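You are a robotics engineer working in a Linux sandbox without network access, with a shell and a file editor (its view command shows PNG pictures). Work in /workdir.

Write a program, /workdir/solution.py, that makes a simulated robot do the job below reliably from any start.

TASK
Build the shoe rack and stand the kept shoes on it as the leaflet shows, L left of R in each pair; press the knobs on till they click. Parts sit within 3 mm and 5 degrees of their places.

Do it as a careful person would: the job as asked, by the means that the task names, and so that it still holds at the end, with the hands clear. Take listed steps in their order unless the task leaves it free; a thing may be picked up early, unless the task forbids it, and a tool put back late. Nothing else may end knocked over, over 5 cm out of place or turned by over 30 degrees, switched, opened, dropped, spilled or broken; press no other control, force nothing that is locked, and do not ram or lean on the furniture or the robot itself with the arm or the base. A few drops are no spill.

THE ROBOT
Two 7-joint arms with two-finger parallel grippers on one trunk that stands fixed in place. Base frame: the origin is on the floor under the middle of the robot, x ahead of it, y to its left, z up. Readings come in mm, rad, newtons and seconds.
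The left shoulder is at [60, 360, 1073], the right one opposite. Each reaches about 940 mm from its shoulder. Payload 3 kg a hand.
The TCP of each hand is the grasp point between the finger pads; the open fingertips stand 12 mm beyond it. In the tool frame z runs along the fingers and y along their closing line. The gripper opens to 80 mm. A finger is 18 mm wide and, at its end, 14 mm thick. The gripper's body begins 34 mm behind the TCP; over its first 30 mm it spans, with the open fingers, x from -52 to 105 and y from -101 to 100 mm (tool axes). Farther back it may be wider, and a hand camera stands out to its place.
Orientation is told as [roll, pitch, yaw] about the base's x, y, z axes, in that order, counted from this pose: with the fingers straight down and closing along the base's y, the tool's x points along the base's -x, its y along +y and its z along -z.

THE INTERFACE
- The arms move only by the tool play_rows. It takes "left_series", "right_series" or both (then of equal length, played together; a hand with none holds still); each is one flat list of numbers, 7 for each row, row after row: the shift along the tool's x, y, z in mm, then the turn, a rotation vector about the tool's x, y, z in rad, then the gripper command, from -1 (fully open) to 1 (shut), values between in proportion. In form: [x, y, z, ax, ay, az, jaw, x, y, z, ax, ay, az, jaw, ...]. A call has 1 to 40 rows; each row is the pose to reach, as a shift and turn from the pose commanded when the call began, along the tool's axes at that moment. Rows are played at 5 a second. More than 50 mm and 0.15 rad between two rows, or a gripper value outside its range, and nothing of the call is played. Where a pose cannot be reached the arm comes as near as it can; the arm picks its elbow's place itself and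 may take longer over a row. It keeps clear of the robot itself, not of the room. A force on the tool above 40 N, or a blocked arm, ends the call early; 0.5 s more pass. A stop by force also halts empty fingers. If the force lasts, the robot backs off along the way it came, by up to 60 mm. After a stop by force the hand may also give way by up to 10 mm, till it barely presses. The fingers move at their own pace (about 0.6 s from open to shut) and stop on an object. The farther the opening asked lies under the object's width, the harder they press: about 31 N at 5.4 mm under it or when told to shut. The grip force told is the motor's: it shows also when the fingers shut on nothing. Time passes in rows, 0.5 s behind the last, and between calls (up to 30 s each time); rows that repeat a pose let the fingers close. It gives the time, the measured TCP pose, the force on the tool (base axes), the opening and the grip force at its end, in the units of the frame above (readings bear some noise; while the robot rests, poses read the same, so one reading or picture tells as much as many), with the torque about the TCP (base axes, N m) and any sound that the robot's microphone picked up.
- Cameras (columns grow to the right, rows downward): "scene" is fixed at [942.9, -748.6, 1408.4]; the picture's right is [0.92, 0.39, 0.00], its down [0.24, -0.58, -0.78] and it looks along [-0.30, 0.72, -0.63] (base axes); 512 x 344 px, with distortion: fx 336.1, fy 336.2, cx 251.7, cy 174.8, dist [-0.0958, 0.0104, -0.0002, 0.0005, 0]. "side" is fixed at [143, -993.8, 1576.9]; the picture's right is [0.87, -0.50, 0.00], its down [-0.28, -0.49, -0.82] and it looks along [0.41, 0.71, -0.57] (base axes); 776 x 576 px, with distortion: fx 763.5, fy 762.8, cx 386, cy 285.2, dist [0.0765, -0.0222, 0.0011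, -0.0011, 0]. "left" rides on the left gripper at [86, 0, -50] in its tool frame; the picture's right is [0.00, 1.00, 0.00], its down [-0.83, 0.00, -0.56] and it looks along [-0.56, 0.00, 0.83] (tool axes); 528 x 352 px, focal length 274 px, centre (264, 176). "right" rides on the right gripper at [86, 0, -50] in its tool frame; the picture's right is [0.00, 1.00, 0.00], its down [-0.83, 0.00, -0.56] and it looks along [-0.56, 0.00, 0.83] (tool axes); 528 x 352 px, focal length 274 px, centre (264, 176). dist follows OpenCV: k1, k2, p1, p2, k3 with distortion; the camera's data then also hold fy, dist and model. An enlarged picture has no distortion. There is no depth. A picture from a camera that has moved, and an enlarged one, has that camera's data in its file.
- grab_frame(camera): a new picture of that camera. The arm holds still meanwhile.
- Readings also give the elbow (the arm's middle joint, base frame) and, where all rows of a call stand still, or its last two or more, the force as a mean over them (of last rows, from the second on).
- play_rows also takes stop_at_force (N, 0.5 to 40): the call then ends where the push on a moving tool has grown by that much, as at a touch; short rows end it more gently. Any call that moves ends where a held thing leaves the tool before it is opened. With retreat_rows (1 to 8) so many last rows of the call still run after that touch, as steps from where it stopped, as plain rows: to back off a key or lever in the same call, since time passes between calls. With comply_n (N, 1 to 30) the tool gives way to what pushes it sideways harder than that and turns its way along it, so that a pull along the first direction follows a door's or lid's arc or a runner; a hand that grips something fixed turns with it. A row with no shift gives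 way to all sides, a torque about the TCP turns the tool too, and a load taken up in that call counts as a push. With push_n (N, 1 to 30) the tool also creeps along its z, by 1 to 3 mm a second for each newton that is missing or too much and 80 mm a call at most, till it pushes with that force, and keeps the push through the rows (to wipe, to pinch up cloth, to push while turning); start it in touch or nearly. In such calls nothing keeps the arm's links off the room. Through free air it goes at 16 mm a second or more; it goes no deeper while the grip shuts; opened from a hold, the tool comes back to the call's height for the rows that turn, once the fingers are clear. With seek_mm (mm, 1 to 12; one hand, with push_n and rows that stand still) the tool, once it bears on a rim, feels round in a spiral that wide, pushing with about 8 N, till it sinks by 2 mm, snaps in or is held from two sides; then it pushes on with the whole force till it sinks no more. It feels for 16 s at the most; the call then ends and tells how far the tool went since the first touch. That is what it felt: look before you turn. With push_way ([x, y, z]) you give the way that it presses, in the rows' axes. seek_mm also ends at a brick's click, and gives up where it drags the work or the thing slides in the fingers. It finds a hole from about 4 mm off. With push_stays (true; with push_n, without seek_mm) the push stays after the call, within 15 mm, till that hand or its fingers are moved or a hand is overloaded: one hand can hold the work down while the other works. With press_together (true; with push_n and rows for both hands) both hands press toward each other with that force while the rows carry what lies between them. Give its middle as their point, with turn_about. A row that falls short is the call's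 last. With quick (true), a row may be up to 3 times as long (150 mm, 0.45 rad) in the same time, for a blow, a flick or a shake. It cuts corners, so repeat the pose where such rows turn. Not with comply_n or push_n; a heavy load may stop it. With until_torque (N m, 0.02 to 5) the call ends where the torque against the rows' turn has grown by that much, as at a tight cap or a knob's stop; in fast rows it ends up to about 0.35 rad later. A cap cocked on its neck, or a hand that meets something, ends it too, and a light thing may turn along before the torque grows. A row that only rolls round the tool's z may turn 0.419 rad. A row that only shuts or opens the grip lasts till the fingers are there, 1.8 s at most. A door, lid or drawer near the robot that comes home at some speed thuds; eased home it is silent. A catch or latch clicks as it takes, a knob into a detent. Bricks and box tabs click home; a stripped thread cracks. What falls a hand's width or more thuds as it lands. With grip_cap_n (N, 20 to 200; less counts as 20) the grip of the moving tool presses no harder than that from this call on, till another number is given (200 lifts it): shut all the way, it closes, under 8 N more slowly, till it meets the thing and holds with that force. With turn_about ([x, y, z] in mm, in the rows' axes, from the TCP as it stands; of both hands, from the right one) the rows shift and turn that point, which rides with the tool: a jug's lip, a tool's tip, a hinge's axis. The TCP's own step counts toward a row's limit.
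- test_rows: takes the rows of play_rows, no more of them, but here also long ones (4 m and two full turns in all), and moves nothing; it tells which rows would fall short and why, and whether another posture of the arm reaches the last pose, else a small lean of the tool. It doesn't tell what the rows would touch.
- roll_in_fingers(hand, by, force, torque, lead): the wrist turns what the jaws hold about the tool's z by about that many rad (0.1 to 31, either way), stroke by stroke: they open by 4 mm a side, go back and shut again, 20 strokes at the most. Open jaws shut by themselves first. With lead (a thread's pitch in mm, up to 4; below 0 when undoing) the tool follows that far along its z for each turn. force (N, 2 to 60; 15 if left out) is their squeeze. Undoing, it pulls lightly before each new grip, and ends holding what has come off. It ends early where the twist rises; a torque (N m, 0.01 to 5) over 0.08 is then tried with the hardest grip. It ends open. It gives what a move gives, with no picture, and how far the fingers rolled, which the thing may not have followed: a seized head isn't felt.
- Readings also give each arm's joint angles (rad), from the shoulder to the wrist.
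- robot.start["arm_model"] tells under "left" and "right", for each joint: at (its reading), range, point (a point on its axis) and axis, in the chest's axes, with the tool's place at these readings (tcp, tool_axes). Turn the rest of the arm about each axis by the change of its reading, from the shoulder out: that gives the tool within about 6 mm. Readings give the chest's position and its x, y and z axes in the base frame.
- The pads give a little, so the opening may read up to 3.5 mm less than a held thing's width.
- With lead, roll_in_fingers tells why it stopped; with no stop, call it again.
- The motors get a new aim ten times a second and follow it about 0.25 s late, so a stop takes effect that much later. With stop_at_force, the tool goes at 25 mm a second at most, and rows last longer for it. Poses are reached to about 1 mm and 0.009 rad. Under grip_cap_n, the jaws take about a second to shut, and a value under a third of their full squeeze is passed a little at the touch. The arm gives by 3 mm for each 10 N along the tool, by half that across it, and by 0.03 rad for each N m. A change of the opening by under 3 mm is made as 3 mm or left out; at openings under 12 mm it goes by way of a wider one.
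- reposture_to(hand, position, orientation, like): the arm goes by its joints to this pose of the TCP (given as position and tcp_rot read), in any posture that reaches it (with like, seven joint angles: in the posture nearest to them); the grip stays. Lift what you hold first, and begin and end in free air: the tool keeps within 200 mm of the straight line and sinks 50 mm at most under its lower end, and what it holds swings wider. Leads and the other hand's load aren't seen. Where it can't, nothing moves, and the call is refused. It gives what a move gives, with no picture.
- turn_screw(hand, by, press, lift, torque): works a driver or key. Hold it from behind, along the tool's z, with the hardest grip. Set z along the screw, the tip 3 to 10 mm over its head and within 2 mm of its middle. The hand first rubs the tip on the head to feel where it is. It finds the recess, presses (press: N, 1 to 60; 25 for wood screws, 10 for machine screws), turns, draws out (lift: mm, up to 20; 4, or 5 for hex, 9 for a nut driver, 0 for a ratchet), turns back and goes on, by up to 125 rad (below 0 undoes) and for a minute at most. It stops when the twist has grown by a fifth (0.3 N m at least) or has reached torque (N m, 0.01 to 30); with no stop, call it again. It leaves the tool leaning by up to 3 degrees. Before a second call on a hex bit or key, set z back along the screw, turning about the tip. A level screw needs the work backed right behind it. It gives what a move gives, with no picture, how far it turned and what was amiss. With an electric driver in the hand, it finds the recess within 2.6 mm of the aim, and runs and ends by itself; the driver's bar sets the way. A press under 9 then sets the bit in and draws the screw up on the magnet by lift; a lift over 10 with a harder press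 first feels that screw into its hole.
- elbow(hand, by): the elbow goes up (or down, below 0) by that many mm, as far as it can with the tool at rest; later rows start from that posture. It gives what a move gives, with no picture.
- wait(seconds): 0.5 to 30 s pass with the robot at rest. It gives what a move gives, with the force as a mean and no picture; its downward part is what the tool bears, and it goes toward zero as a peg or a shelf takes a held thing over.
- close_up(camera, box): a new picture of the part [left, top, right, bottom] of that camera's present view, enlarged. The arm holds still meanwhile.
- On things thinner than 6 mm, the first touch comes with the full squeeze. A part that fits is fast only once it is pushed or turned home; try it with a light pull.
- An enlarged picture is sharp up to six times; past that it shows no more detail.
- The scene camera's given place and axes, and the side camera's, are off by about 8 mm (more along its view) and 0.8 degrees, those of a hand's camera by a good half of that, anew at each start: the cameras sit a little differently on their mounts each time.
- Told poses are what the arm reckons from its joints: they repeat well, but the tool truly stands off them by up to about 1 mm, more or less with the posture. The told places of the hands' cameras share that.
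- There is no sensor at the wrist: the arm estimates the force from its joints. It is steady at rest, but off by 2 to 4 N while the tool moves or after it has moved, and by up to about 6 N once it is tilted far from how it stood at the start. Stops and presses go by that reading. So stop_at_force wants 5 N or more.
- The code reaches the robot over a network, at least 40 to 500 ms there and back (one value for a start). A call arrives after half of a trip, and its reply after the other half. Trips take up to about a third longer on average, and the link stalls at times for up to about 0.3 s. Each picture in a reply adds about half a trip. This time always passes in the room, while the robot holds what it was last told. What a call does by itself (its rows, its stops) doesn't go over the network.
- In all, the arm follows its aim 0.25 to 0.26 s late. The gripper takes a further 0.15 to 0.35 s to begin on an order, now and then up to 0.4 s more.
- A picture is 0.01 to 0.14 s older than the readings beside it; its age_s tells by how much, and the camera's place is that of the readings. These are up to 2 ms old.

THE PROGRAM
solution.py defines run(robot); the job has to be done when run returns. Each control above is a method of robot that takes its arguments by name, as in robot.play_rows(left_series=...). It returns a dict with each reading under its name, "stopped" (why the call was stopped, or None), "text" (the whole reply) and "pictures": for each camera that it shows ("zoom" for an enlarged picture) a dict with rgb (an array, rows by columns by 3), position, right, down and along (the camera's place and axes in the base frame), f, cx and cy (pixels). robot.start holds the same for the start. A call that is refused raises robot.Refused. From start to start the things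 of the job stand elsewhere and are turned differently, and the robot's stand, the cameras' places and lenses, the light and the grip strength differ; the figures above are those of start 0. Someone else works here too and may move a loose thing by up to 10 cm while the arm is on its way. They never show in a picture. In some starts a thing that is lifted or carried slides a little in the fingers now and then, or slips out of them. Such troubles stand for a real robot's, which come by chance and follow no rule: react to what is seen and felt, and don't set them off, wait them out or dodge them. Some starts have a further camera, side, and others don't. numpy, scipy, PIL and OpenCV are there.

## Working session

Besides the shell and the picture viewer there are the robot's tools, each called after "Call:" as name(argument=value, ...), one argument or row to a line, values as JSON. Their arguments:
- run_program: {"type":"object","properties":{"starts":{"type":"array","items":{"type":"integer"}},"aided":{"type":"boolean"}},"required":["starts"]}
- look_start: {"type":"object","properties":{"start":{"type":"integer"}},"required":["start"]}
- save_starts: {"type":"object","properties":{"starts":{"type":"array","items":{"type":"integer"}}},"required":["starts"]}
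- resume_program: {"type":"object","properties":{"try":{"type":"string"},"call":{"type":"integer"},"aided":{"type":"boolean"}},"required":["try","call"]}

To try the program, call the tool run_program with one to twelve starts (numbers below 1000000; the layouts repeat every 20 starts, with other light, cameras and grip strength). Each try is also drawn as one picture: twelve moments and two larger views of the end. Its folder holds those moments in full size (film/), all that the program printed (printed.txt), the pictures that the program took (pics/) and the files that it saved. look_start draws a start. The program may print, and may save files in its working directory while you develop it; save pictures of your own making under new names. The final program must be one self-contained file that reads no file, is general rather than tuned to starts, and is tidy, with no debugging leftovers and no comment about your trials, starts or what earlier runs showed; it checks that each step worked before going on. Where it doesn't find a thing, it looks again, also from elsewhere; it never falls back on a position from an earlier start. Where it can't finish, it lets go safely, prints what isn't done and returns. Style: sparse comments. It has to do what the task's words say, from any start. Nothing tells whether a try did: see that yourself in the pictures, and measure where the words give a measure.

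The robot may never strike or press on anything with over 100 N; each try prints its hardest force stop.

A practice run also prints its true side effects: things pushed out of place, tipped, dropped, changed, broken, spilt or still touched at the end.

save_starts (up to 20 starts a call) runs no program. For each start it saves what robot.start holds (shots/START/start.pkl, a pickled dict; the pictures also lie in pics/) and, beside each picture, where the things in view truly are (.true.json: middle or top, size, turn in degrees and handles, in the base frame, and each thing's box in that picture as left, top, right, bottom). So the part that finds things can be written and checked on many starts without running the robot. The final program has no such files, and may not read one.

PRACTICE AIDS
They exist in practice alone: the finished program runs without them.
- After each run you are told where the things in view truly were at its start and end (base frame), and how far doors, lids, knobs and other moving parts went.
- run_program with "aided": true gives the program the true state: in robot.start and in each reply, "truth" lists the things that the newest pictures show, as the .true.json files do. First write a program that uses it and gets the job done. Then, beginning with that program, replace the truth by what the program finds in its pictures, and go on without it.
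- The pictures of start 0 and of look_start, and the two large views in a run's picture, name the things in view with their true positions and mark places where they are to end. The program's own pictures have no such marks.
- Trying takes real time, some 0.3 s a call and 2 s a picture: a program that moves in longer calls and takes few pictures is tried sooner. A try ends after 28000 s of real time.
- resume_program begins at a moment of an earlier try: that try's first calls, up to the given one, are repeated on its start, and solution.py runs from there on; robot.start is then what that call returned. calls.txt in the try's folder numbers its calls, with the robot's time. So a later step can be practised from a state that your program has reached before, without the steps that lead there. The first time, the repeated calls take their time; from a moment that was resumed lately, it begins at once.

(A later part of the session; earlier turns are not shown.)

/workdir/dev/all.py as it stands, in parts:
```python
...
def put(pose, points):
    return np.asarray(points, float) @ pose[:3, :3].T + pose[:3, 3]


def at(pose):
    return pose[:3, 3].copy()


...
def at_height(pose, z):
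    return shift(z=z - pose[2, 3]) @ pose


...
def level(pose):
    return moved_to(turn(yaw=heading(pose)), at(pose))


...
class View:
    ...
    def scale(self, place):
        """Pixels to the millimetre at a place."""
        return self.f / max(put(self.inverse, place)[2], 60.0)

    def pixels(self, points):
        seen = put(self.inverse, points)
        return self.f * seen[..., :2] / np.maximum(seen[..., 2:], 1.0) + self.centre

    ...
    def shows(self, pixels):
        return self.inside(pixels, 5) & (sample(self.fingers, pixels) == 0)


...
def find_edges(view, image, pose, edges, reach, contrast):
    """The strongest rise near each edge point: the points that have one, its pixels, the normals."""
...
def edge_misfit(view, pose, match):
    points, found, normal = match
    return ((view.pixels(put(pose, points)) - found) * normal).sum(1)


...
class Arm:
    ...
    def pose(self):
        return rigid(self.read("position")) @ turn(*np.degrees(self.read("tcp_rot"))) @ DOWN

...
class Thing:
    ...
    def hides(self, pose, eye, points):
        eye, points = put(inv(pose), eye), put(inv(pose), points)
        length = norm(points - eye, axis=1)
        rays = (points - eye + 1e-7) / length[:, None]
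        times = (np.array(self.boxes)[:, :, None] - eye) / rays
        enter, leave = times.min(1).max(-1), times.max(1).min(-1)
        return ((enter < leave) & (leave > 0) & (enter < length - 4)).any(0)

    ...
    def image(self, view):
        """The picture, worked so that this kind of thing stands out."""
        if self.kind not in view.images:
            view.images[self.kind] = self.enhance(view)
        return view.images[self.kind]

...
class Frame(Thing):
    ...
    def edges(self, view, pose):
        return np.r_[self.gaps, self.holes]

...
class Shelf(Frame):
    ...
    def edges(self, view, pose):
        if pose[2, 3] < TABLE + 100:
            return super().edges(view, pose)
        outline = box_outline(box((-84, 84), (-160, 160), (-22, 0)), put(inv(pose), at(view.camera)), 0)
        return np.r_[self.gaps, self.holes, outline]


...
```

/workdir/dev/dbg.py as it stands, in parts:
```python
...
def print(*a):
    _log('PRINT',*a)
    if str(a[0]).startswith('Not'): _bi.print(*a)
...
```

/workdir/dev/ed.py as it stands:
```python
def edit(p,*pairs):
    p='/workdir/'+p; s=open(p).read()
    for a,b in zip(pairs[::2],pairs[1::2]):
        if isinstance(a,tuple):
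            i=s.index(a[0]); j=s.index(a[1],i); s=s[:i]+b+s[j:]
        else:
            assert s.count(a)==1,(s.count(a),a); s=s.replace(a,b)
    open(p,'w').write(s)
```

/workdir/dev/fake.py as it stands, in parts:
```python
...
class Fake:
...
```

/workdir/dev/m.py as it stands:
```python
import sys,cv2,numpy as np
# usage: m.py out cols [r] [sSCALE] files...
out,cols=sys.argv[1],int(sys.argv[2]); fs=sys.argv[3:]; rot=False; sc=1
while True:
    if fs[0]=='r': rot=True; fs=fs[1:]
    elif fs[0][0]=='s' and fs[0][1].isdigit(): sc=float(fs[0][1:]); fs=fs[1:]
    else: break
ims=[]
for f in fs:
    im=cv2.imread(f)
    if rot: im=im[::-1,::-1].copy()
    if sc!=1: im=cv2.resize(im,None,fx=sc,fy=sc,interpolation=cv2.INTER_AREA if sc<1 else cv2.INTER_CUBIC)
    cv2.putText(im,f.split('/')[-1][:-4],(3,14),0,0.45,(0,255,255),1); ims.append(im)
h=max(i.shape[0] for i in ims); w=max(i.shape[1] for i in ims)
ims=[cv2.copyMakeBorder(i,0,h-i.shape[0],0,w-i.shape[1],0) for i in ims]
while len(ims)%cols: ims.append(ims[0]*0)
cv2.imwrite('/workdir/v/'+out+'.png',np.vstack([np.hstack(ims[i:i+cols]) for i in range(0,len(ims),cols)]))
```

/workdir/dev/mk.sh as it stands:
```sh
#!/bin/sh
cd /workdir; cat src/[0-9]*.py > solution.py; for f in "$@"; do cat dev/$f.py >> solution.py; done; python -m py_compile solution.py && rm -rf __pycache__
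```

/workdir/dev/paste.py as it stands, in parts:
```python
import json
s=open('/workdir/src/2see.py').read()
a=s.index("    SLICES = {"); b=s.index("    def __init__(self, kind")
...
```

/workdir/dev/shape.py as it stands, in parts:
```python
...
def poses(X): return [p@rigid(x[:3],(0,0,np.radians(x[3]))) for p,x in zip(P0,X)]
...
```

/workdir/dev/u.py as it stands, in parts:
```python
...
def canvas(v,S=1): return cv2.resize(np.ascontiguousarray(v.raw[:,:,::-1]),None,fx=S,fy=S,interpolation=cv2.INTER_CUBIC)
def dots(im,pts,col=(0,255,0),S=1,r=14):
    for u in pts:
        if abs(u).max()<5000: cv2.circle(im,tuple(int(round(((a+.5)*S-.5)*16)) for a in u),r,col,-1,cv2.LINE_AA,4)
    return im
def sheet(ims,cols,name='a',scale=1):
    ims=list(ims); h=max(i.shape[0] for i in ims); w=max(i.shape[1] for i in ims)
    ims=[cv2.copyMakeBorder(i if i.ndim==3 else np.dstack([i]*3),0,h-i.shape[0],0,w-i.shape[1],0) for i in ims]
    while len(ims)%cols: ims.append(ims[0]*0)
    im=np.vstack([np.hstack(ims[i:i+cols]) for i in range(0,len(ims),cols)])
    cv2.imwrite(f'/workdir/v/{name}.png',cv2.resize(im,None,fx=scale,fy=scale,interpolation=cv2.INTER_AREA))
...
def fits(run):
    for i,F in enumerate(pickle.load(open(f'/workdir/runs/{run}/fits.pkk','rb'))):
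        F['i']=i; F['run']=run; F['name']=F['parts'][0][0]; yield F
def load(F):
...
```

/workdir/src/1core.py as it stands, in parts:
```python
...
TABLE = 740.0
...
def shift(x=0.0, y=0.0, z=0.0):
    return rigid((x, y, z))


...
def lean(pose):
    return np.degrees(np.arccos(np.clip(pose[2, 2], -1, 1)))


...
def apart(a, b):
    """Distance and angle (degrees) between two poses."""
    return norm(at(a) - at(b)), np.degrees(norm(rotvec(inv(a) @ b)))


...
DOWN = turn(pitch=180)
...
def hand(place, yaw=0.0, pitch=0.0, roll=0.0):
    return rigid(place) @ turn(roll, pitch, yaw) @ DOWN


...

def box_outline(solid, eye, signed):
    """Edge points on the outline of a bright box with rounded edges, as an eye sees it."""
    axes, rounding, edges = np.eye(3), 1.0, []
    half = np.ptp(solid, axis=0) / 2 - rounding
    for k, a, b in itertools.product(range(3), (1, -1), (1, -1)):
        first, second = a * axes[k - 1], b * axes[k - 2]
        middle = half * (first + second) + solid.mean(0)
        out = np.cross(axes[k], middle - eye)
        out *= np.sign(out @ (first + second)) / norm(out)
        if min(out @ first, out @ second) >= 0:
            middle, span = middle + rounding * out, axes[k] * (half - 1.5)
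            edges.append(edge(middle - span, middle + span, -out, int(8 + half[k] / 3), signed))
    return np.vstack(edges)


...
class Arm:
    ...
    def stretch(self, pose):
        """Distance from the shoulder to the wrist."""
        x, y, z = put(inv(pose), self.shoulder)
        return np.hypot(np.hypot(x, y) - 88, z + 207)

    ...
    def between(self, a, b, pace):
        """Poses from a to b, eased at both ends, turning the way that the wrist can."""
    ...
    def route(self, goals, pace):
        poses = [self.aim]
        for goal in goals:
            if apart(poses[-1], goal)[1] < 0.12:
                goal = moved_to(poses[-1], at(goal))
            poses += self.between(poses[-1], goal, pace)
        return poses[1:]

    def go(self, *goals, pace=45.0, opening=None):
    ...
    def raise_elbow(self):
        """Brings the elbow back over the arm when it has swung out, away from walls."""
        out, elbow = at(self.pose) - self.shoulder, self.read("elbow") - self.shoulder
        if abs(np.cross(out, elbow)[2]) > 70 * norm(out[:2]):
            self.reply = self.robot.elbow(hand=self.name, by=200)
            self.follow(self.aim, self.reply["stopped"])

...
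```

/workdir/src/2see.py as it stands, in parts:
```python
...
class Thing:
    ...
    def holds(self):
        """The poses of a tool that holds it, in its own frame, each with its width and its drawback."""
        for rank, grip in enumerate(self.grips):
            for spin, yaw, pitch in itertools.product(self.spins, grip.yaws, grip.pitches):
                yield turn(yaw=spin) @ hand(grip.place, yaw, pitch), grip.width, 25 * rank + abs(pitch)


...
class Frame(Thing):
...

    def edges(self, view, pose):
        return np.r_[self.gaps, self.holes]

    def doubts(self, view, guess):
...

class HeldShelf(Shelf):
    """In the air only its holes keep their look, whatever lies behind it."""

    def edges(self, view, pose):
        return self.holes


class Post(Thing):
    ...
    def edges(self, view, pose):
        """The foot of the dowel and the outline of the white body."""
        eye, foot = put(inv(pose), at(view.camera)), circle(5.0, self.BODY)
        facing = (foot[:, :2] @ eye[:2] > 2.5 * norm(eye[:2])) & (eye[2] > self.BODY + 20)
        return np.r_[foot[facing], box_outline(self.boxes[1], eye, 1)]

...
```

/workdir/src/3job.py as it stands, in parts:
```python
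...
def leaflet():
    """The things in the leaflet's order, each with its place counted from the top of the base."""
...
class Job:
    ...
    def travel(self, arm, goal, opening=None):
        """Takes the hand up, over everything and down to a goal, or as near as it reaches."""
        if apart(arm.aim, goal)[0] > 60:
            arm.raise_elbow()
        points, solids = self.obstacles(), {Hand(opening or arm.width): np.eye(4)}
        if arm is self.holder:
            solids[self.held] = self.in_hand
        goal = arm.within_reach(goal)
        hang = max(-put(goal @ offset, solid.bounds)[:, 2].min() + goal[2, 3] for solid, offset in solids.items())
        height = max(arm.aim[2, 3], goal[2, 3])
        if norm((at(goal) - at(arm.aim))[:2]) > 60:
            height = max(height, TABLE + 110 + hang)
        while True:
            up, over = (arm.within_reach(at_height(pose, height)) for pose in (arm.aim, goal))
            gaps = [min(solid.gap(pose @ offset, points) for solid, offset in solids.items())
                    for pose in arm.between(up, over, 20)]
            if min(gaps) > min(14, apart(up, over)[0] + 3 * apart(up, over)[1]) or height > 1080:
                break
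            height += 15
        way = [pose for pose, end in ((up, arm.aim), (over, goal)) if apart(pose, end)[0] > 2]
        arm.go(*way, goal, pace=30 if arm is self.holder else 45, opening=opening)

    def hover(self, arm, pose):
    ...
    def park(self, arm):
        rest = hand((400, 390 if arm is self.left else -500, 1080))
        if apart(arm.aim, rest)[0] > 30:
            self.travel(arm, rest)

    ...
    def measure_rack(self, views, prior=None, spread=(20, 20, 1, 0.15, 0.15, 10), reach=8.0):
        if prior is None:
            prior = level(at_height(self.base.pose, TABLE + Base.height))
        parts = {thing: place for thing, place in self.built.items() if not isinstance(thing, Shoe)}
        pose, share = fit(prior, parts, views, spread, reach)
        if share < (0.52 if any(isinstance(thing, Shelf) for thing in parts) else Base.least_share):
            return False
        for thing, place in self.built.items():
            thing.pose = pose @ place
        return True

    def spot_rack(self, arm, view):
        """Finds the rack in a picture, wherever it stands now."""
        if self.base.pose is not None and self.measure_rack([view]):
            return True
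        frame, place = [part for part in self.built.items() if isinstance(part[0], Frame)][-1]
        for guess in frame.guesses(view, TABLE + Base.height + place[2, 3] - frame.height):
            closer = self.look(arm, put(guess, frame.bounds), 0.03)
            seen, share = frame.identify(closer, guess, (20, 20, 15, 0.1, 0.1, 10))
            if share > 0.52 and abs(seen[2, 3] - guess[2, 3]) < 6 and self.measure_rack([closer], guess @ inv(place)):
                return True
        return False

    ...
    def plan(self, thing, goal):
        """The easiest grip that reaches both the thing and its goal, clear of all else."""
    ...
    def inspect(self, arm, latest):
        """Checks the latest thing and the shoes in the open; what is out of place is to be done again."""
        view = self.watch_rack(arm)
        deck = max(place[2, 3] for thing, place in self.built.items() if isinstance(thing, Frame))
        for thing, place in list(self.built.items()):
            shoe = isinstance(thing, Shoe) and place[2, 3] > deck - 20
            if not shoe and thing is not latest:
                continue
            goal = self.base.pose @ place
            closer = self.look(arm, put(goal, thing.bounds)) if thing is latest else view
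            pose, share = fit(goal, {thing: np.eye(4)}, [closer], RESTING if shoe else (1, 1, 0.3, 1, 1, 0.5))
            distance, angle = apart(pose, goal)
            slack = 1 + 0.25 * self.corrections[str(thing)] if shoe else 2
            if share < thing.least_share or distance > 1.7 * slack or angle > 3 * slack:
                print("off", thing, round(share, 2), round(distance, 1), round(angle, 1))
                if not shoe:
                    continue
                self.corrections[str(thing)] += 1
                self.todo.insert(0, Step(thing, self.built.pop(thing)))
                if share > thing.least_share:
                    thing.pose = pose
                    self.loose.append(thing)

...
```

View /workdir/v/a.png

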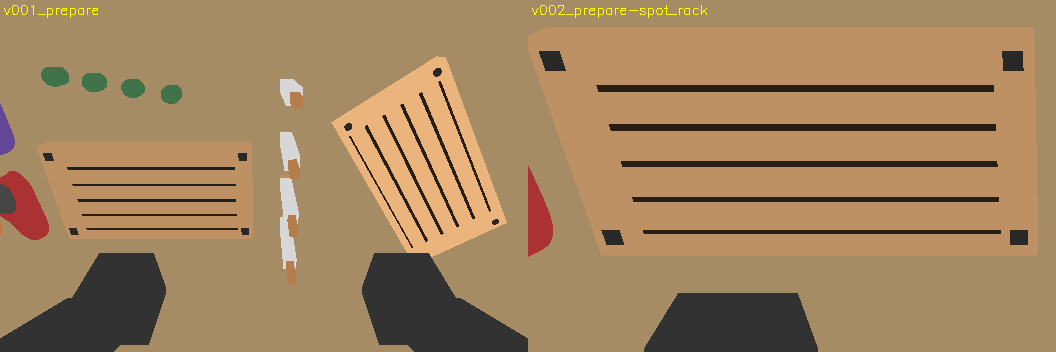

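```bash
cd /workdir/dev; python - <<'EOF'
from ed import edit
edit('src/3job.py',
('            if share > 0.52 and abs(seen','        return False\n\n    def find_rack'),'''            if share > 0.52 and abs(seen[2, 3] - guess[2, 3]) < 6:
                if self.measure_rack([closer], level(at_height(seen, guess[2, 3])) @ inv(place)):
                    return True
''')
EOF
export OMP_NUM_THREADS=1; python fake.py dbg 1 2>&1 | uniq | tail -3; ./mk.sh dbg x18
```

```text
layout 1 errors 1 1 1 1 1 1 1 0 1 1 0 1 0 0 1 349 calls 110 pics 30 s
```

Call:
run_program(
  starts=[6,14,5,17,8],
  aided=true,
)

```text
start 6: the program ran to its end; ended at 938 s after 425 calls; force stops 0; side effects: none; picture: runs/020_start6/film.png
truly, at the start (base frame, mm): shoe rack base middle [586.0, 100.0, 757.0], turned -91.0 degrees; slatted rack shelf middle [521.0, 493.0, 751.0], turned -100.0 degrees; rack post middle [417.0, 333.0, 823.0], turned -94.0 degrees; rack post middle [492.0, 329.0, 823.0], turned -94.0 degrees; rack post middle [567.0, 324.0, 823.0], turned -94.0 degrees; rack post middle [642.0, 320.0, 823.0], turned -94.0 degrees; toddler boot middle [587.0, -299.0, 784.0], turned -88.0 degrees; toddler boot middle [430.0, -127.0, 784.0], turned -95.0 degrees; toddler strap shoe middle [427.0, -211.0, 767.0], turned -89.0 degrees; toddler strap shoe middle [592.0, -132.0, 767.0], turned -94.0 degrees; toddler trainer middle [425.0, -294.0, 774.0], turned -96.0 degrees; toddler trainer middle [589.0, -215.0, 774.0], turned -90.0 degrees; rack knob middle [430.0, 200.0, 756.0], turned 81.0 degrees; rack knob middle [422.0, 146.0, 756.0], turned 81.0 degrees; rack knob middle [414.0, 93.0, 756.0], turned 81.0 degrees; rack knob middle [405.0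, 40.0, 756.0], turned 81.0 degrees
truly, at the end (base frame, mm): shoe rack base middle [586.0, 100.0, 757.0], turned -91.0 degrees; slatted rack shelf middle [586.0, 100.0, 890.0], turned 179.0 degrees; rack post middle [651.0, -48.0, 835.0], turned -90.0 degrees; rack post middle [656.0, 246.0, 835.0], turned -92.0 degrees; rack post middle [515.0, -46.0, 835.0], turned -91.0 degrees; rack post middle [520.0, 248.0, 835.0], turned -90.0 degrees; toddler boot middle [585.0, 132.0, 801.0], turned -91.0 degrees; toddler boot middle [585.0, 68.0, 801.0], turned -91.0 degrees; toddler strap shoe middle [587.0, 197.0, 911.0], turned -91.0 degrees; toddler strap shoe middle [585.0, 134.0, 911.0], turned -91.0 degrees; toddler trainer middle [584.0, 64.0, 918.0], turned -91.0 degrees; toddler trainer middle [583.0, 1.0, 918.0], turned -91.0 degrees; rack knob middle [656.0, 246.0, 914.0], turned 47.0 degrees; rack knob middle [520.0, 248.0, 914.0], turned 60.0 degrees; rack knob middle [515.0, -46.0, 914.0], turned 27.0 degrees; rack knob middle [651.0, -48.0, 914.0], turned 28.0 degrees

start 14: the program ran to its end; ended at 806 s after 384 calls; force stops 0; side effects: none; picture: runs/020_start14/film.png
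truly, at the start (base frame, mm): shoe rack base middle [604.0, 9.0, 757.0], turned -92.0 degrees; slatted rack shelf middle [554.0, 446.0, 751.0], turned 3.0 degrees; rack post middle [464.0, 237.0, 823.0], turned -93.0 degrees; rack post middle [539.0, 234.0, 823.0], turned -93.0 degrees; rack post middle [614.0, 230.0, 823.0], turned -93.0 degrees; rack post middle [689.0, 227.0, 823.0], turned -93.0 degrees; toddler boot middle [636.0, -401.0, 784.0], turned -84.0 degrees; toddler boot middle [468.0, -240.0, 784.0], turned -91.0 degrees; toddler strap shoe middle [471.0, -324.0, 767.0], turned -85.0 degrees; toddler strap shoe middle [630.0, -234.0, 767.0], turned -90.0 degrees; toddler trainer middle [474.0, -407.0, 774.0], turned -92.0 degrees; toddler trainer middle [633.0, -317.0, 774.0], turned -86.0 degrees; rack knob middle [444.0, 60.0, 756.0], turned 82.0 degrees; rack knob middle [436.0, 7.0, 756.0], turned 82.0 degrees; rack knob middle [429.0, -47.0, 756.0], turned 82.0 degrees; rack knob middle [422.0, -100.0, 756.0], turned 82.0 degrees
truly, at the end (base frame, mm): shoe rack base middle [604.0, 9.0, 757.0], turned -92.0 degrees; slatted rack shelf middle [603.0, 9.0, 890.0], turned -2.0 degrees; rack post middle [666.0, -140.0, 835.0], turned -92.0 degrees; rack post middle [678.0, 153.0, 835.0], turned -92.0 degrees; rack post middle [530.0, -135.0, 835.0], turned -92.0 degrees; rack post middle [542.0, 159.0, 835.0], turned -92.0 degrees; toddler boot middle [604.0, 41.0, 801.0], turned -91.0 degrees; toddler boot middle [601.0, -23.0, 801.0], turned -93.0 degrees; toddler strap shoe middle [607.0, 108.0, 911.0], turned -92.0 degrees; toddler strap shoe middle [605.0, 45.0, 911.0], turned -91.0 degrees; toddler trainer middle [602.0, -25.0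, 918.0], turned -92.0 degrees; toddler trainer middle [599.0, -89.0, 918.0], turned -93.0 degrees; rack knob middle [678.0, 153.0, 914.0], turned 45.0 degrees; rack knob middle [542.0, 159.0, 914.0], turned 137.0 degrees; rack knob middle [530.0, -135.0, 914.0], turned 104.0 degrees; rack knob middle [666.0, -140.0, 914.0], turned 109.0 degrees

start 5: the program ran to its end; ended at 256 s after 113 calls; force stops 0; side effects: tot trainer l was dropped, not set down; tot strap r was dropped, not set down; tot boot r was dropped, not set down; picture: runs/020_start5/film.png
truly, at the start (base frame, mm): shoe rack base middle [685.0, 49.0, 757.0], turned -89.0 degrees; slatted rack shelf middle [676.0, 472.0, 751.0], turned -114.0 degrees; rack post middle [490.0, 287.0, 823.0], turned -90.0 degrees; rack post middle [565.0, 287.0, 823.0], turned -90.0 degrees; rack post middle [640.0, 287.0, 823.0], turned -90.0 degrees; rack post middle [715.0, 287.0, 823.0], turned -90.0 degrees; toddler boot middle [669.0, -345.0, 784.0], turned -85.0 degrees; toddler boot middle [504.0, -181.0, 784.0], turned -92.0 degrees; toddler strap shoe middle [506.0, -265.0, 767.0], turned -86.0 degrees; toddler strap shoe middle [666.0, -179.0, 767.0], turned -91.0 degrees; toddler trainer middle [507.0, -348.0, 774.0], turned -93.0 degrees; toddler trainer middle [668.0, -262.0, 774.0], turned -87.0 degrees; rack knob middle [502.0, 147.0, 756.0], turned 88.0 degrees; rack knob middle [500.0, 93.0, 756.0], turned 88.0 degrees; rack knob middle [498.0, 39.0, 756.0], turned 88.0 degrees; rack knob middle [495.0, -15.0, 756.0], turned 88.0 degrees
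truly, at the end (base frame, mm): shoe rack base middle [685.0, 49.0, 757.0], turned -89.0 degrees; slatted rack shelf middle [676.0, 472.0, 751.0], turned -114.0 degrees; rack post middle [490.0, 287.0, 823.0], turned -90.0 degrees; rack post middle [565.0, 287.0, 823.0], turned -90.0 degrees; rack post middle [640.0, 287.0, 823.0], turned -90.0 degrees; rack post middle [715.0, 287.0, 823.0], turned -90.0 degrees; toddler boot middle [525.0, -314.0, 804.0], turned -83.0 degrees; toddler boot middle [579.0, 33.0, 807.0], turned -94.0 degrees; toddler strap shoe middle [506.0, -265.0, 767.0], turned -86.0 degrees; toddler strap shoe middle [682.0, 148.0, 784.0], turned -91.0 degrees; toddler trainer middle [520.0, -355.0, 764.0], turned 90.0 degrees; toddler trainer middle [668.0, -261.0, 774.0], turned -87.0 degrees; rack knob middle [501.0, 147.0, 756.0], turned 87.0 degrees; rack knob middle [499.0, 93.0, 756.0], turned 87.0 degrees; rack knob middle [496.0, 39.0, 756.0], turned 87.0 degrees; rack knob middle [494.0, -15.0, 756.0], turned 87.0 degrees

start 17: the program ran to its end; ended at 234 s after 112 calls; force stops 2, the hardest at 40 N; side effects: none; picture: runs/020_start17/film.png
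truly, at the start (base frame, mm): shoe rack base middle [558.0, -1.0, 757.0], turned -86.0 degrees; slatted rack shelf middle [517.0, 444.0, 751.0], turned -47.0 degrees; rack post middle [484.0, 221.0, 823.0], turned -86.0 degrees; rack post middle [559.0, 226.0, 823.0], turned -86.0 degrees; rack post middle [634.0, 231.0, 823.0], turned -86.0 degrees; toddler boot middle [565.0, -401.0, 784.0], turned -86.0 degrees; toddler boot middle [404.0, -234.0, 784.0], turned -93.0 degrees; toddler strap shoe middle [403.0, -318.0, 767.0], turned -87.0 degrees; toddler strap shoe middle [566.0, -235.0, 767.0], turned -92.0 degrees; toddler trainer middle [403.0, -401.0, 774.0], turned -94.0 degrees; toddler trainer middle [565.0, -318.0, 774.0], turned -88.0 degrees; rack knob middle [378.0, 90.0, 756.0], turned 96.0 degrees; rack knob middle [384.0, 36.0, 756.0], turned 96.0 degrees; rack knob middle [390.0, -17.0, 756.0], turned 96.0 degrees; rack knob middle [396.0, -71.0, 756.0], turned 96.0 degrees; post block middle [521.0, 224.0, 751.0], turned -86.0 degrees
truly, at the end (base frame, mm): shoe rack base middle [558.0, -1.0, 757.0], turned -86.0 degrees; slatted rack shelf middle [517.0, 444.0, 751.0], turned -47.0 degrees; rack post middle [409.0, 216.0, 823.0], turned -86.0 degrees; rack post middle [484.0, 221.0, 823.0], turned -86.0 degrees; rack post middle [559.0, 226.0, 823.0], turned -86.0 degrees; rack post middle [634.0, 231.0, 823.0], turned -86.0 degrees; toddler boot middle [582.0, -288.0, 800.0], turned -102.0 degrees; toddler boot middle [576.0, -21.0, 806.0], turned -93.0 degrees; toddler strap shoe middle [403.0, -317.0, 767.0], turned -87.0 degrees; toddler strap shoe middle [566.0, -234.0, 767.0], turned -92.0 degrees; toddler trainer middle [406.0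, -400.0, 765.0], turned 34.0 degrees; toddler trainer middle [565.0, -321.0, 775.0], turned -87.0 degrees; rack knob middle [378.0, 90.0, 756.0], turned 96.0 degrees; rack knob middle [384.0, 36.0, 756.0], turned 96.0 degrees; rack knob middle [390.0, -17.0, 756.0], turned 96.0 degrees; rack knob middle [396.0, -71.0, 756.0], turned 96.0 degrees

start 8: the program ran to its end; ended at 255 s after 114 calls; force stops 1, the hardest at 46 N; side effects: none; picture: runs/020_start8/film.png
truly, at the start (base frame, mm): shoe rack base middle [712.0, 105.0, 757.0], turned -84.0 degrees; slatted rack shelf middle [677.0, 522.0, 751.0], turned 105.0 degrees; rack post middle [532.0, 326.0, 823.0], turned -89.0 degrees; rack post middle [607.0, 327.0, 823.0], turned -89.0 degrees; rack post middle [682.0, 328.0, 823.0], turned -89.0 degrees; rack post middle [757.0, 329.0, 823.0], turned -89.0 degrees; toddler boot middle [739.0, -303.0, 784.0], turned -86.0 degrees; toddler boot middle [577.0, -136.0, 784.0], turned -93.0 degrees; toddler strap shoe middle [577.0, -220.0, 767.0], turned -87.0 degrees; toddler strap shoe middle [739.0, -136.0, 767.0], turned -92.0 degrees; toddler trainer middle [577.0, -303.0, 774.0], turned -94.0 degrees; toddler trainer middle [739.0, -219.0, 774.0], turned -88.0 degrees; rack knob middle [529.0, 146.0, 756.0], turned 87.0 degrees; rack knob middle [526.0, 92.0, 756.0], turned 87.0 degrees; rack knob middle [524.0, 38.0, 756.0], turned 87.0 degrees; rack knob middle [521.0, -16.0, 756.0], turned 87.0 degrees
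truly, at the end (base frame, mm): shoe rack base middle [712.0, 105.0, 757.0], turned -84.0 degrees; slatted rack shelf middle [677.0, 522.0, 751.0], turned 105.0 degrees; rack post middle [532.0, 326.0, 823.0], turned -89.0 degrees; rack post middle [607.0, 327.0, 823.0], turned -89.0 degrees; rack post middle [682.0, 328.0, 823.0], turned -89.0 degrees; rack post middle [757.0, 329.0, 823.0], turned -89.0 degrees; toddler boot middle [758.0, -194.0, 798.0], turned -105.0 degrees; toddler boot middle [609.0, 44.0, 806.0], turned -92.0 degrees; toddler strap shoe middle [763.0, -44.0, 797.0], turned -80.0 degrees; toddler strap shoe middle [739.0, -136.0, 767.0], turned -91.0 degrees; toddler trainer middle [644.0, -240.0, 768.0], turned 1.0 degrees; toddler trainer middle [738.0, -226.0, 774.0], turned -86.0 degrees; rack knob middle [529.0, 146.0, 756.0], turned 87.0 degrees; rack knob middle [526.0, 92.0, 756.0], turned 87.0 degrees; rack knob middle [524.0, 38.0, 756.0], turned 87.0 degrees; rack knob middle [521.0, -16.0, 756.0], turned 87.0 degrees
```

```bash
cd /workdir && for s in 6 14; do dev/lg 020_start$s 0 600 "PRINT" | cut -c1-100; grep -c elbow runs/020_start$s/joints.txt; awk '$3=="left"' runs/020_start$s/joints.txt | tr -d '[]' | awk '{if($11>m){m=$11;l=$0}}END{print l}' | cut -c1-120; grep -i "short\|reach" runs/020_start$s/joints.txt | head -3 | cut -c1-420; done; for s in 5 17 8; do dev/lg 020_start$s 0 600 DROP | cut -c1-60 | sed 's/DROP//' | paste -s; done; python dev/m.py a 5 s0.6 $(ls runs/020_start{5,17,8}/v*_.png | awk 'NR%3==2')
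```

```text
 60 PRINT off boot L 0.82 2.3 0.8
 113 PRINT off boot R 0.59 2.7 1.1
 148 PRINT off boot R 0.6 2.3 1.1
 149 PRINT off post 0.67 0.3 0.3
 368 PRINT off strap shoe R 0.88 1.7 0.1
8
350 play_ left  399  389 1079 0 0 0  -58  525 1328  39 -49 -38 151 -29  73  21 left joints allow a turn about the tool's
207 elbow right [ 400 -499 1080] [0 0 0] [ -48 -365 1381] [ -7 -33 -13 148  -8  64 -15] right hand out of reach, approached as far as the arm can: row 1
213 elbow left [ 444  469 1099] [0 9 0] [   9  427 1389] [ 21 -25 -32 134 -14  77  -2] left hand out of reach, approached as far as the arm can: row 1
224 elbow left [440 332 963] [  0   0 -90] [  42  450 1386] [ 42 -24 -41 156 -23  45 -69] left hand out of reach, approached as far as the arm can: row 1
 197 PRINT off shelf 0.67 0.2 0.1
 281 PRINT the rack's corner is not where it was
 286 PRINT the rack's corner is not where it was
10
202 play_ left  400  390 1079 0 0 0  -48  556 1311  46 -53 -43 150 -34  76  25 left joints allow a turn about the tool's
157 elbow right [ 400 -499 1080] [0 0 0] [ -50 -371 1379] [ -5 -33 -15 148  -9  64 -13] right hand out of reach, approached as far as the arm can: row 1
163 elbow left [ 463  379 1100] [0 9 0] [  28  423 1392] [ 29 -23 -28 133 -10  77   7] left hand out of reach, approached as far as the arm can: row 1
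166 elbow left [471 511 861] [  0   0 -86] [ 142  453 1375] [  97  -11 -120  148  -21   27  -91] left hand out of reach, approached as far as the arm can: row 1
 52  trainer L 60 None	 54  [-8.5 -54. 25.] 94 34.0	 69  boot L 60 None	 71  [13.7 -24. 64.] 37 -83.0	 78  strap shoe L Trouble('the strap shoe L is not where	 90  boot R 130 thud	 92  [-16.2 -3.3 67.] 30 -94.0	 107  strap shoe R 170 thud	 109  [-1.8 -1.4 44.] 0 -91.0
 54  boot L 60 None	 56  [7.8 -18.8 60.] 50 -106.0	 72  trainer L 60 None	 74  [17.7 -47. 25.] 94 34.0	 86  strap shoe L Trouble('the fingers met something ove	 90  trainer R Trouble('stopped in row 10 (right hand): 	 94  strap shoe R Trouble('stopped in row 9 (right hand)	 106  boot R 110 thud	 108  [-3.2 -1.3 66.] 5 -93.0
 52  boot L 60 None	 54  [7.3 -28.6 61.] 40 -91.0	 69  trainer L 60 None	 71  [18.5 -52.6 34.] 0 -87.0	 86  strap shoe L 130 thud	 88  [-4.9 5.9 57.] 0 -80.0	 103  boot R 130 thud	 105  [-18.5 -3.4 66.] 29 -92.0	 113  strap shoe R Trouble('stopped in row 2 (right hand
```

View /workdir/v/a.png

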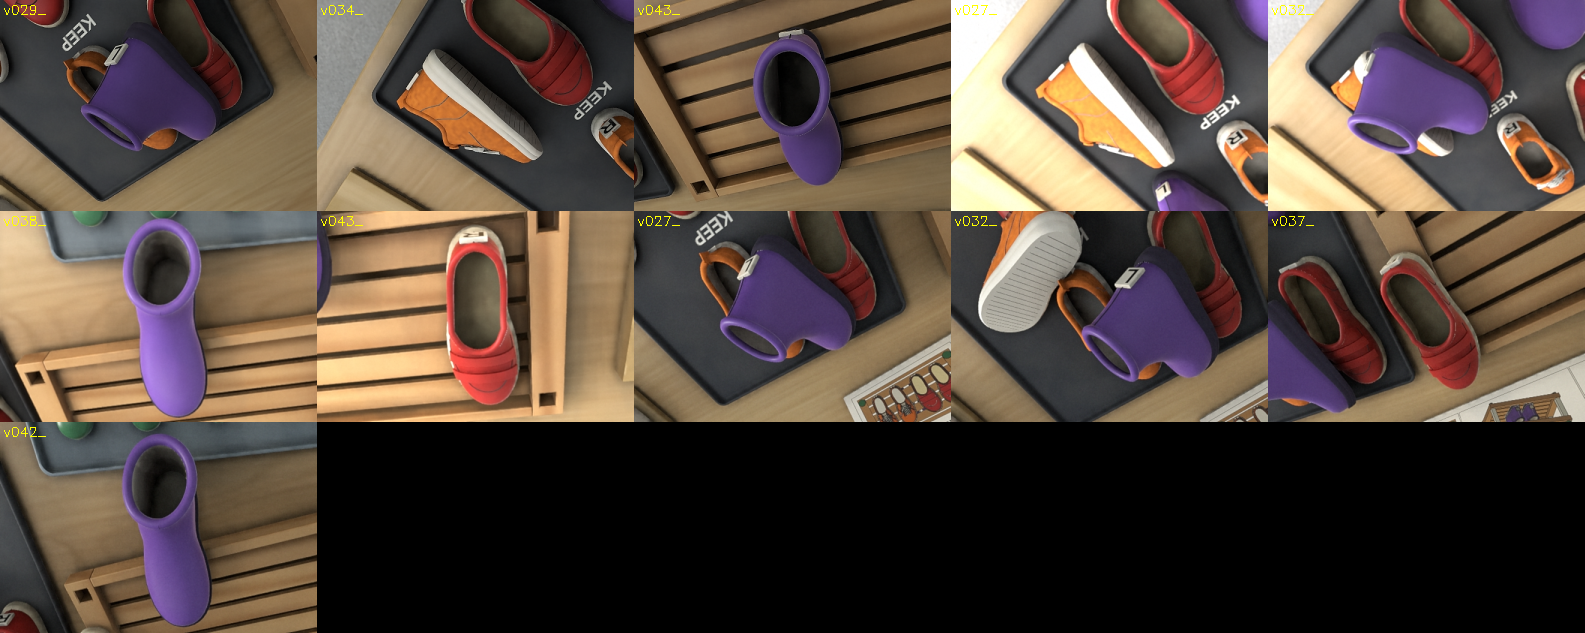

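```bash
cd /workdir && awk '$1>=186 && $1<=232 && $3=="left"' runs/020_start14/joints.txt | sed 's/left joints allow.*//; s/left hand out.*//; s/  */ /g' | cut -c1-110 | awk 'NR%2==0 || NR>6' | head -16; sed -n 30p runs/020_start14/joints.txt | cut -c90-400; dev/lg 020_start6 95 150 "rack|boot R .[0-9]*\] |take-jaws|lower" | grep -v "take boot" | cut -c1-120 | head -20;  dev/lg 020_start14 278 290 rack | cut -c1-120
```

```text
190 play_ left [524 11 901] [ 0 0 -92] [ 298 381 1295] [ 156 -39 -115 117 -46 52 -24] 
192 play_ left [524 12 956] [ 0 0 -92] [ 276 390 1315] [ 151 -35 -108 117 -41 57 -27] 
195 play_ left [ 593 10 1079] [ 0 0 -2] [ 271 365 1321] [ 157 -33 -110 95 -32 74 50] 
198 elbow left [ 593 9 1080] [ 0 0 -2] [ 250 340 1337] [ 164 -26 -121 95 -23 71 44] 
199 play_ left [ 403 40 1039] [0 9 0] [ 159 405 1380] [111 -20 -67 130 -12 65 52] 
201 elbow left [ 403 40 1039] [0 9 0] [ 111 354 1396] [ 77 -8 -36 130 1 63 41] 
202 play_ left [ 400 390 1079] [0 0 0] [ -48 556 1311] [ 46 -53 -43 150 -34 76 25] 
225 elbow left [ 400 390 1079] [0 0 0] [ -71 414 1366] [ 13 -39 -16 152 -11 66 4] 
226 play_ left [380 91 869] [ 0 -7 -25] [ 126 305 1387] [ 30 0 9 157 -6 15 20] 
228 play_ left [442 61 798] [ 0 -7 -25] [ 214 250 1340] [ 34 20 1 143 -12 9 23] 
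230 play_ left [442 61 798] [ 0 -7 -25] [ 214 250 1340] [ 34 20 1 143 -12 9 23] 
231 play_ left [443 61 787] [ 0 -7 -25] [ 220 245 1332] [ 35 22 1 142 -13 8 23] 
232 play_ left [443 61 762] [ 0 -7 -25] [ 235 231 1317] [ 36 26 0 141 -13 4 24] 
ght joints allow a turn about the tool's z of: [3.491, -3.316]
 95 fit84 inspect boot R [38] s0.63 [0. -0.8 0.1] [-0. -0.1 0.1] err [0. -0.7] z -1.7 yaw 1.1 tilt 0.1/0
 103 take-jaws left [416.5, 334.4, 868.9] [-0. 0. -94.] F [2.3, -0.5, 2.4] w 17.3 31.0 t230 el [103 367 1397]
 106 fit89 line_up-rack [41] s1.00 [-0.1 1.4 0.] [-0. -0. -0.] err [-1.4 0.1] z -0.2 yaw -0.1 tilt 0.0/0
 109 lower-feel left [650.9, -48.3, 880.3] [-0. 1. -91.] F [0.6, -0.5, 4.4] w 17.3 30.8 t245 el [291 212 1250]
 113 fit91 rack [43] s0.95 [0.3 -0.5 -1.4] [-0.1 0.2 -0.] err [-1.2 -0.4] z -1.7 yaw -0.1 tilt 0.2/0
 113 fit93 inspect boot R [43] s0.59 [1.1 -2.5 0.] [-0.1 -0.1 1.1] err [1.3 -1.3] z -1.6 yaw 2.0 tilt 0.2/0
 122 take-jaws left [550.1, 66.9, 840.9] [0. 0. -92.] F [-1.8, 0.4, 3.4] w 47.5 26.0 t274 el [232 246 1327]
 125 lower-feel left [550.9, 68.0, 844.1] [0. 0. -91.] F [0.4, -0.9, 0.5] w 47.2 25.1 TOUCH t280 el [230 248 1328]
 129 fit101 rack [47] s0.94 [-0. 0. -1.3] [-0. 0.2 0.1] err [-1.2 -0.4] z -1.5 yaw -0.0 tilt 0.2/0
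 130 fit103 inspect boot R [48] s0.61 [-0.5 0.2 0.1] [-0. -0.1 0.5] err [-1.2 0.3] z -1.3 yaw 0.5 tilt 0.2/0
 138 take-jaws left [491.3, 329.6, 868.8] [0. 0. -94.] F [2.0, -0.9, 0.6] w 17.3 31.2 t310 el [160 342 1383]
 141 fit108 line_up-rack [51] s1.00 [-0.1 1.2 -0.] [-0. -0. 0.] err [-1.3 0.8] z -0.3 yaw 0.0 tilt 0.0/0
 144 lower-feel left [656.4, 246.7, 880.1] [-0. 0. -91.] F [1.1, -1.0, 3.2] w 17.3 31.5 t324 el [254 273 1320]
 148 fit110 rack [53] s0.86 [0.3 -1.2 -1.3] [-0. 0.3 -0.1] err [-1. -0.5] z -1.6 yaw -0.1 tilt 0.3/0
 148 fit112 inspect boot R [53] s0.60 [1.7 -1.5 -0.] [-0.1 -0. 1.1] err [1.2 -1.5] z -1.6 yaw 1.0 tilt 0.3/0
 279 fit154 line_up-rack [94] s0.50 [-0.7 -1.6 0.] [0. -0. 0.] err [-1.5 -0.8] z -0.2 yaw -0.5 tilt 0.0/0
 281 fit155 rack [95] s0.71 [-0.1 -0.2 -1.8] [0.3 0.1 -0.] err [-0.9 0.7] z -2.1 yaw -0.6 tilt 0.3/0
 281 PRINT the rack's corner is not where it was
 284 fit156 line_up-rack [96] s0.48 [-0.5 -1.5 0.] [0. -0. 0.] err [-1.4 -0.9] z -0.2 yaw -0.6 tilt 0.0/0
 286 fit157 rack [97] s0.71 [-0.2 0.5 -1.8] [0.4 0.1 0.1] err [-1. 1.2] z -2.0 yaw -0.6 tilt 0.4/0
 286 PRINT the rack's corner is not where it was
 289 fit158 line_up-rack [98] s0.55 [-0.3 -1.9 -0.] [0. -0. 0.] err [-1.3 -0.8] z -0.3 yaw -0.5 tilt 0.0/0
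```

```bash
cd /workdir/dev && cat >> u.py <<'EOF'
def show(v,parts,pose,S=1):
    im=canvas(v,S)
    for t,o in parts.items():
        P=pose@o; e=t.edges(v,P); e=e[v.shows(v.pixels(put(P,e[:,:3])))]
        for other,pl in {**v.scene,**{p:pose@parts[p] for p in parts}}.items():
            if len(e) and (other is not t or isinstance(t,Frame)): e=e[~other.hides(pl,at(v.camera),put(P,e[:,:3]))]
        if not len(e): continue
        sc=v.scale(put(P,e[:,:3].mean(0))); m=find_edges(v,t.image(v),P,e,max(1.2*sc,2.5),t.contrast)
        dots(im,v.pixels(put(P,e[:,:3])),(255,0,255),S); dots(im,v.pixels(put(P,m[0]))[abs(edge_misfit(v,P,m))<1.5*np.clip(sc,1,4)],(0,255,0),S,16)
    return im
def showfits(run,ids,S=1):
    return [show(v,load(F)[0],F['pose'],S) for F in fits(run) if F['i'] in ids for v in load(F)[1]]
EOF
python -c "
from u import *
sheet(showfits('020_start14',(154,155),1.4),2)"
```

```text
(no output)
```

View /workdir/v/a.png

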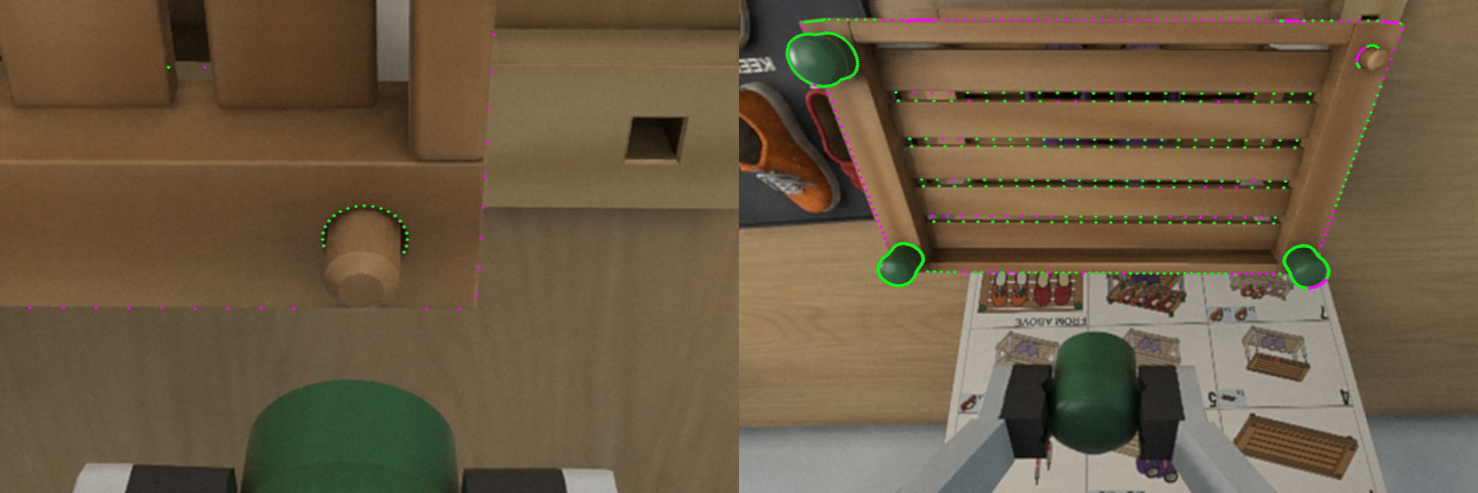

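```bash
cd /workdir/dev; python - <<'EOF'
from ed import edit
edit('src/2see.py',('''
    def edges(self, view, pose):
        if pose[2, 3] < TABLE + 100''','''

class HeldShelf'''),'', 'box_outline(self.boxes[1], eye, 1)','box_outline(self.boxes[1], eye)')
edit('src/1core.py','def box_outline(solid, eye, signed):','def box_outline(solid, eye):','int(8 + half[k] / 3), signed))','int(8 + half[k] / 3)))')
edit('src/3job.py','(0.52 if any','(0.58 if any','if share > 0.52 and abs','if share > 0.58 and abs',
'''        rest = hand((400, 390 if arm is self.left else -500, 1080))
''','''        beside = 0 if self.base.pose is None else self.base.pose[1, 3]
        rest = hand((460, max(beside + 380, 370), 1090) if arm is self.left else (420, -500, 1080))
''',
'''        way = [pose for pose, end in ((up, arm.aim), (over, goal)) if apart(pose, end)[0] > 2]
        arm.go(*way, goal, pace=30 if arm is self.holder else 45, opening=opening)
''','''        pace = 30 if arm is self.holder else 45
        if arm is self.left and over[1, 3] > max(up[1, 3] + 200, 250):
            arm.go(up, *arm.between(up, over, 20)[:len(gaps) // 2 + 1][-1:], pace=pace, opening=opening)
            arm.raise_elbow()
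            up = arm.aim
        arm.go(up, over, goal, pace=pace, opening=opening)
''',
'slack = 1 + 0.25 * self.corrections[str(thing)] if shoe else 2','slack = 1 + 0.25 * self.corrections[str(thing)] + 0.8 * (thing is not latest) if shoe else 2')
edit('src/1core.py','''            poses += self.between(poses[-1], goal, pace)
        return poses[1:]''','''            if max(apart(poses[-1], goal)) > 0.05:
                poses += self.between(poses[-1], goal, pace)
        return poses[1:] or poses''')
EOF
cat > t11.py <<'EOF'
from fake import *
for s in range(20):
    R=Fake(s); J=Job(R); J.base.pose=[o for o in R.W if o.kind=='base'][0].pose; J.loose=[o for o in R.W if o.kind!='base']; o=[]
    for st in leaflet():
        g=J.base.pose@st.place; t=min([x for x in J.loose if str(x)==str(st.like)],key=lambda t:t.pose[0,3] if isinstance(t,Post) else abs(t.pose[1,3]-g[1,3]))
        p=J.plan(t,g)
        if p is None:
            o.append(f'\n   NONE {t} {at(inv(J.base.pose)@t.pose).round()} '+' '.join(f"{a.name[0]}{min(a.stretch(t.pose@h) for h,w,d in t.holds() if w==W):.0f}/{min(a.stretch(shift(z=40)@g@h) for h,w,d in t.holds() if w==W):.0f}" for W in [x.width for x in t.grips] for a in J.arms))
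        else:
            J.watcher=p.arm; o.append(f"{t.kind[0]}{p.arm.name[0].upper()}{lean(p.hold@DOWN):.0f}{'h'*(p.width==10.5)}")
        J.loose.remove(t); t.pose=g; J.built[t]=st.place
    print(s,*o)
EOF
python t11.py
```

```text
0 bR7 bR0 pR20 pL20 pL20 pL20 sL0 kR20 kL20 kR0 kL0 
   NONE strap shoe L [-155. -318.  -30.] l765/603 r455/711 l809/629 r543/725 sR7h tR7 tR0
1 bR0 bR0 pR0 pL0 pL0 pL0 sL0 kR0 kL0 kL0 kL0 sL0 sR0h tR0 tR0
2 bR0 bR0 pR14 pL7 pL14 pL0 sL0 kR14 kL7 kR0 kL0 sR20 
   NONE strap shoe R [  47. -240.  -30.] l830/586 r627/634 l873/607 r719/651 tR0 tR0
3 bR0 bR0 pR0 pL0 pL0 pL0 sL0 kR0 kL0 kR0 kR0 sR0 sR0h tR0 tR0
4 bR0 bR0 pR14 pL0 pL0 pL0 sL0 kR7 kL0 kL0 kL0 sL7 sR0h tR0 tR0
5 bR0 bR0 pR7 pL0 pL0 pL0 sL0 kR0 kL0 kL0 kL0 sL0 sR0h tR0 tR0
6 bR0 bR0 pL0 pL0 pL0 pL0 sL0 kL0 kL0 kL0 kL0 sL0 sR0h tR0 tR0
7 bR0 bR0 pR7 pL0 pL0 pL0 sL0 kR0 kL0 kL0 kL0 sR7 sR0h tR0 tR0
8 bR0 bR0 pR20 pL0 pL0 pL0 sL0 kR14 kL0 kL0 kL0 sL0 sR7h tR0 tR0
9 bR0 bR0 pR14 pL0 pL0 pL0 sL0 kR0 kL0 kL0 kL0 sL14 sR0h tR0 tR0
10 bR0 bR0 pR14 pL0 pL0 pL0 sL0 kR0 kL0 kL0 kL0 sR20 sR0h tR0 tR0
11 bR0 bR0 pR0 pL0 pL0 pL0 sL0 kR0 kL0 kR0 kR0 sR0 sR0h tR0 tR0
12 bR0 bR0 pL14 pL0 pL0 pL0 sL0 kR0 kL0 kL0 kL0 sL0 sR0h tR0 tR0
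13 bR14 bR0 pL14 pL0 pL0 pL0 sL0 kR7 kL0 kL0 kL0 sL0 sR7h tR0 tR0
14 bR0 bR0 pR0 pL0 pL0 pL0 sL0 kR0 kL0 kL0 kL0 sR0 sR0h tR0 tR0
15 bR0 bR0 pR20 pL0 pL0 pL0 sL0 kR0 kL0 kL0 kL0 sL7 sR0h tR0 tR0
16 bR0 bR0 pL0 pL0 pL0 pL0 sL0 kL0 kL0 kL0 kL0 sL0 sR0h tR0 tR0
17 bR0 bR0 pR0 pL0 pL0 pL0 sL0 kR0 kL0 kR0 kR0 sR0 sR0h tR0 tR0
18 bR0 bR0 pL0 pL0 pL0 pL0 sL0 kR0 kL7 kL0 kL0 sL0 sR0h tR0 tR0
19 bR0 bR0 pR7 pL7 pL20 pL0 sL0 kR7 kL7 kR0 kL0 sR7 
   NONE strap shoe R [  28. -221.  -30.] l803/615 r568/600 l810/631 r585/621 tR0 tR0
```

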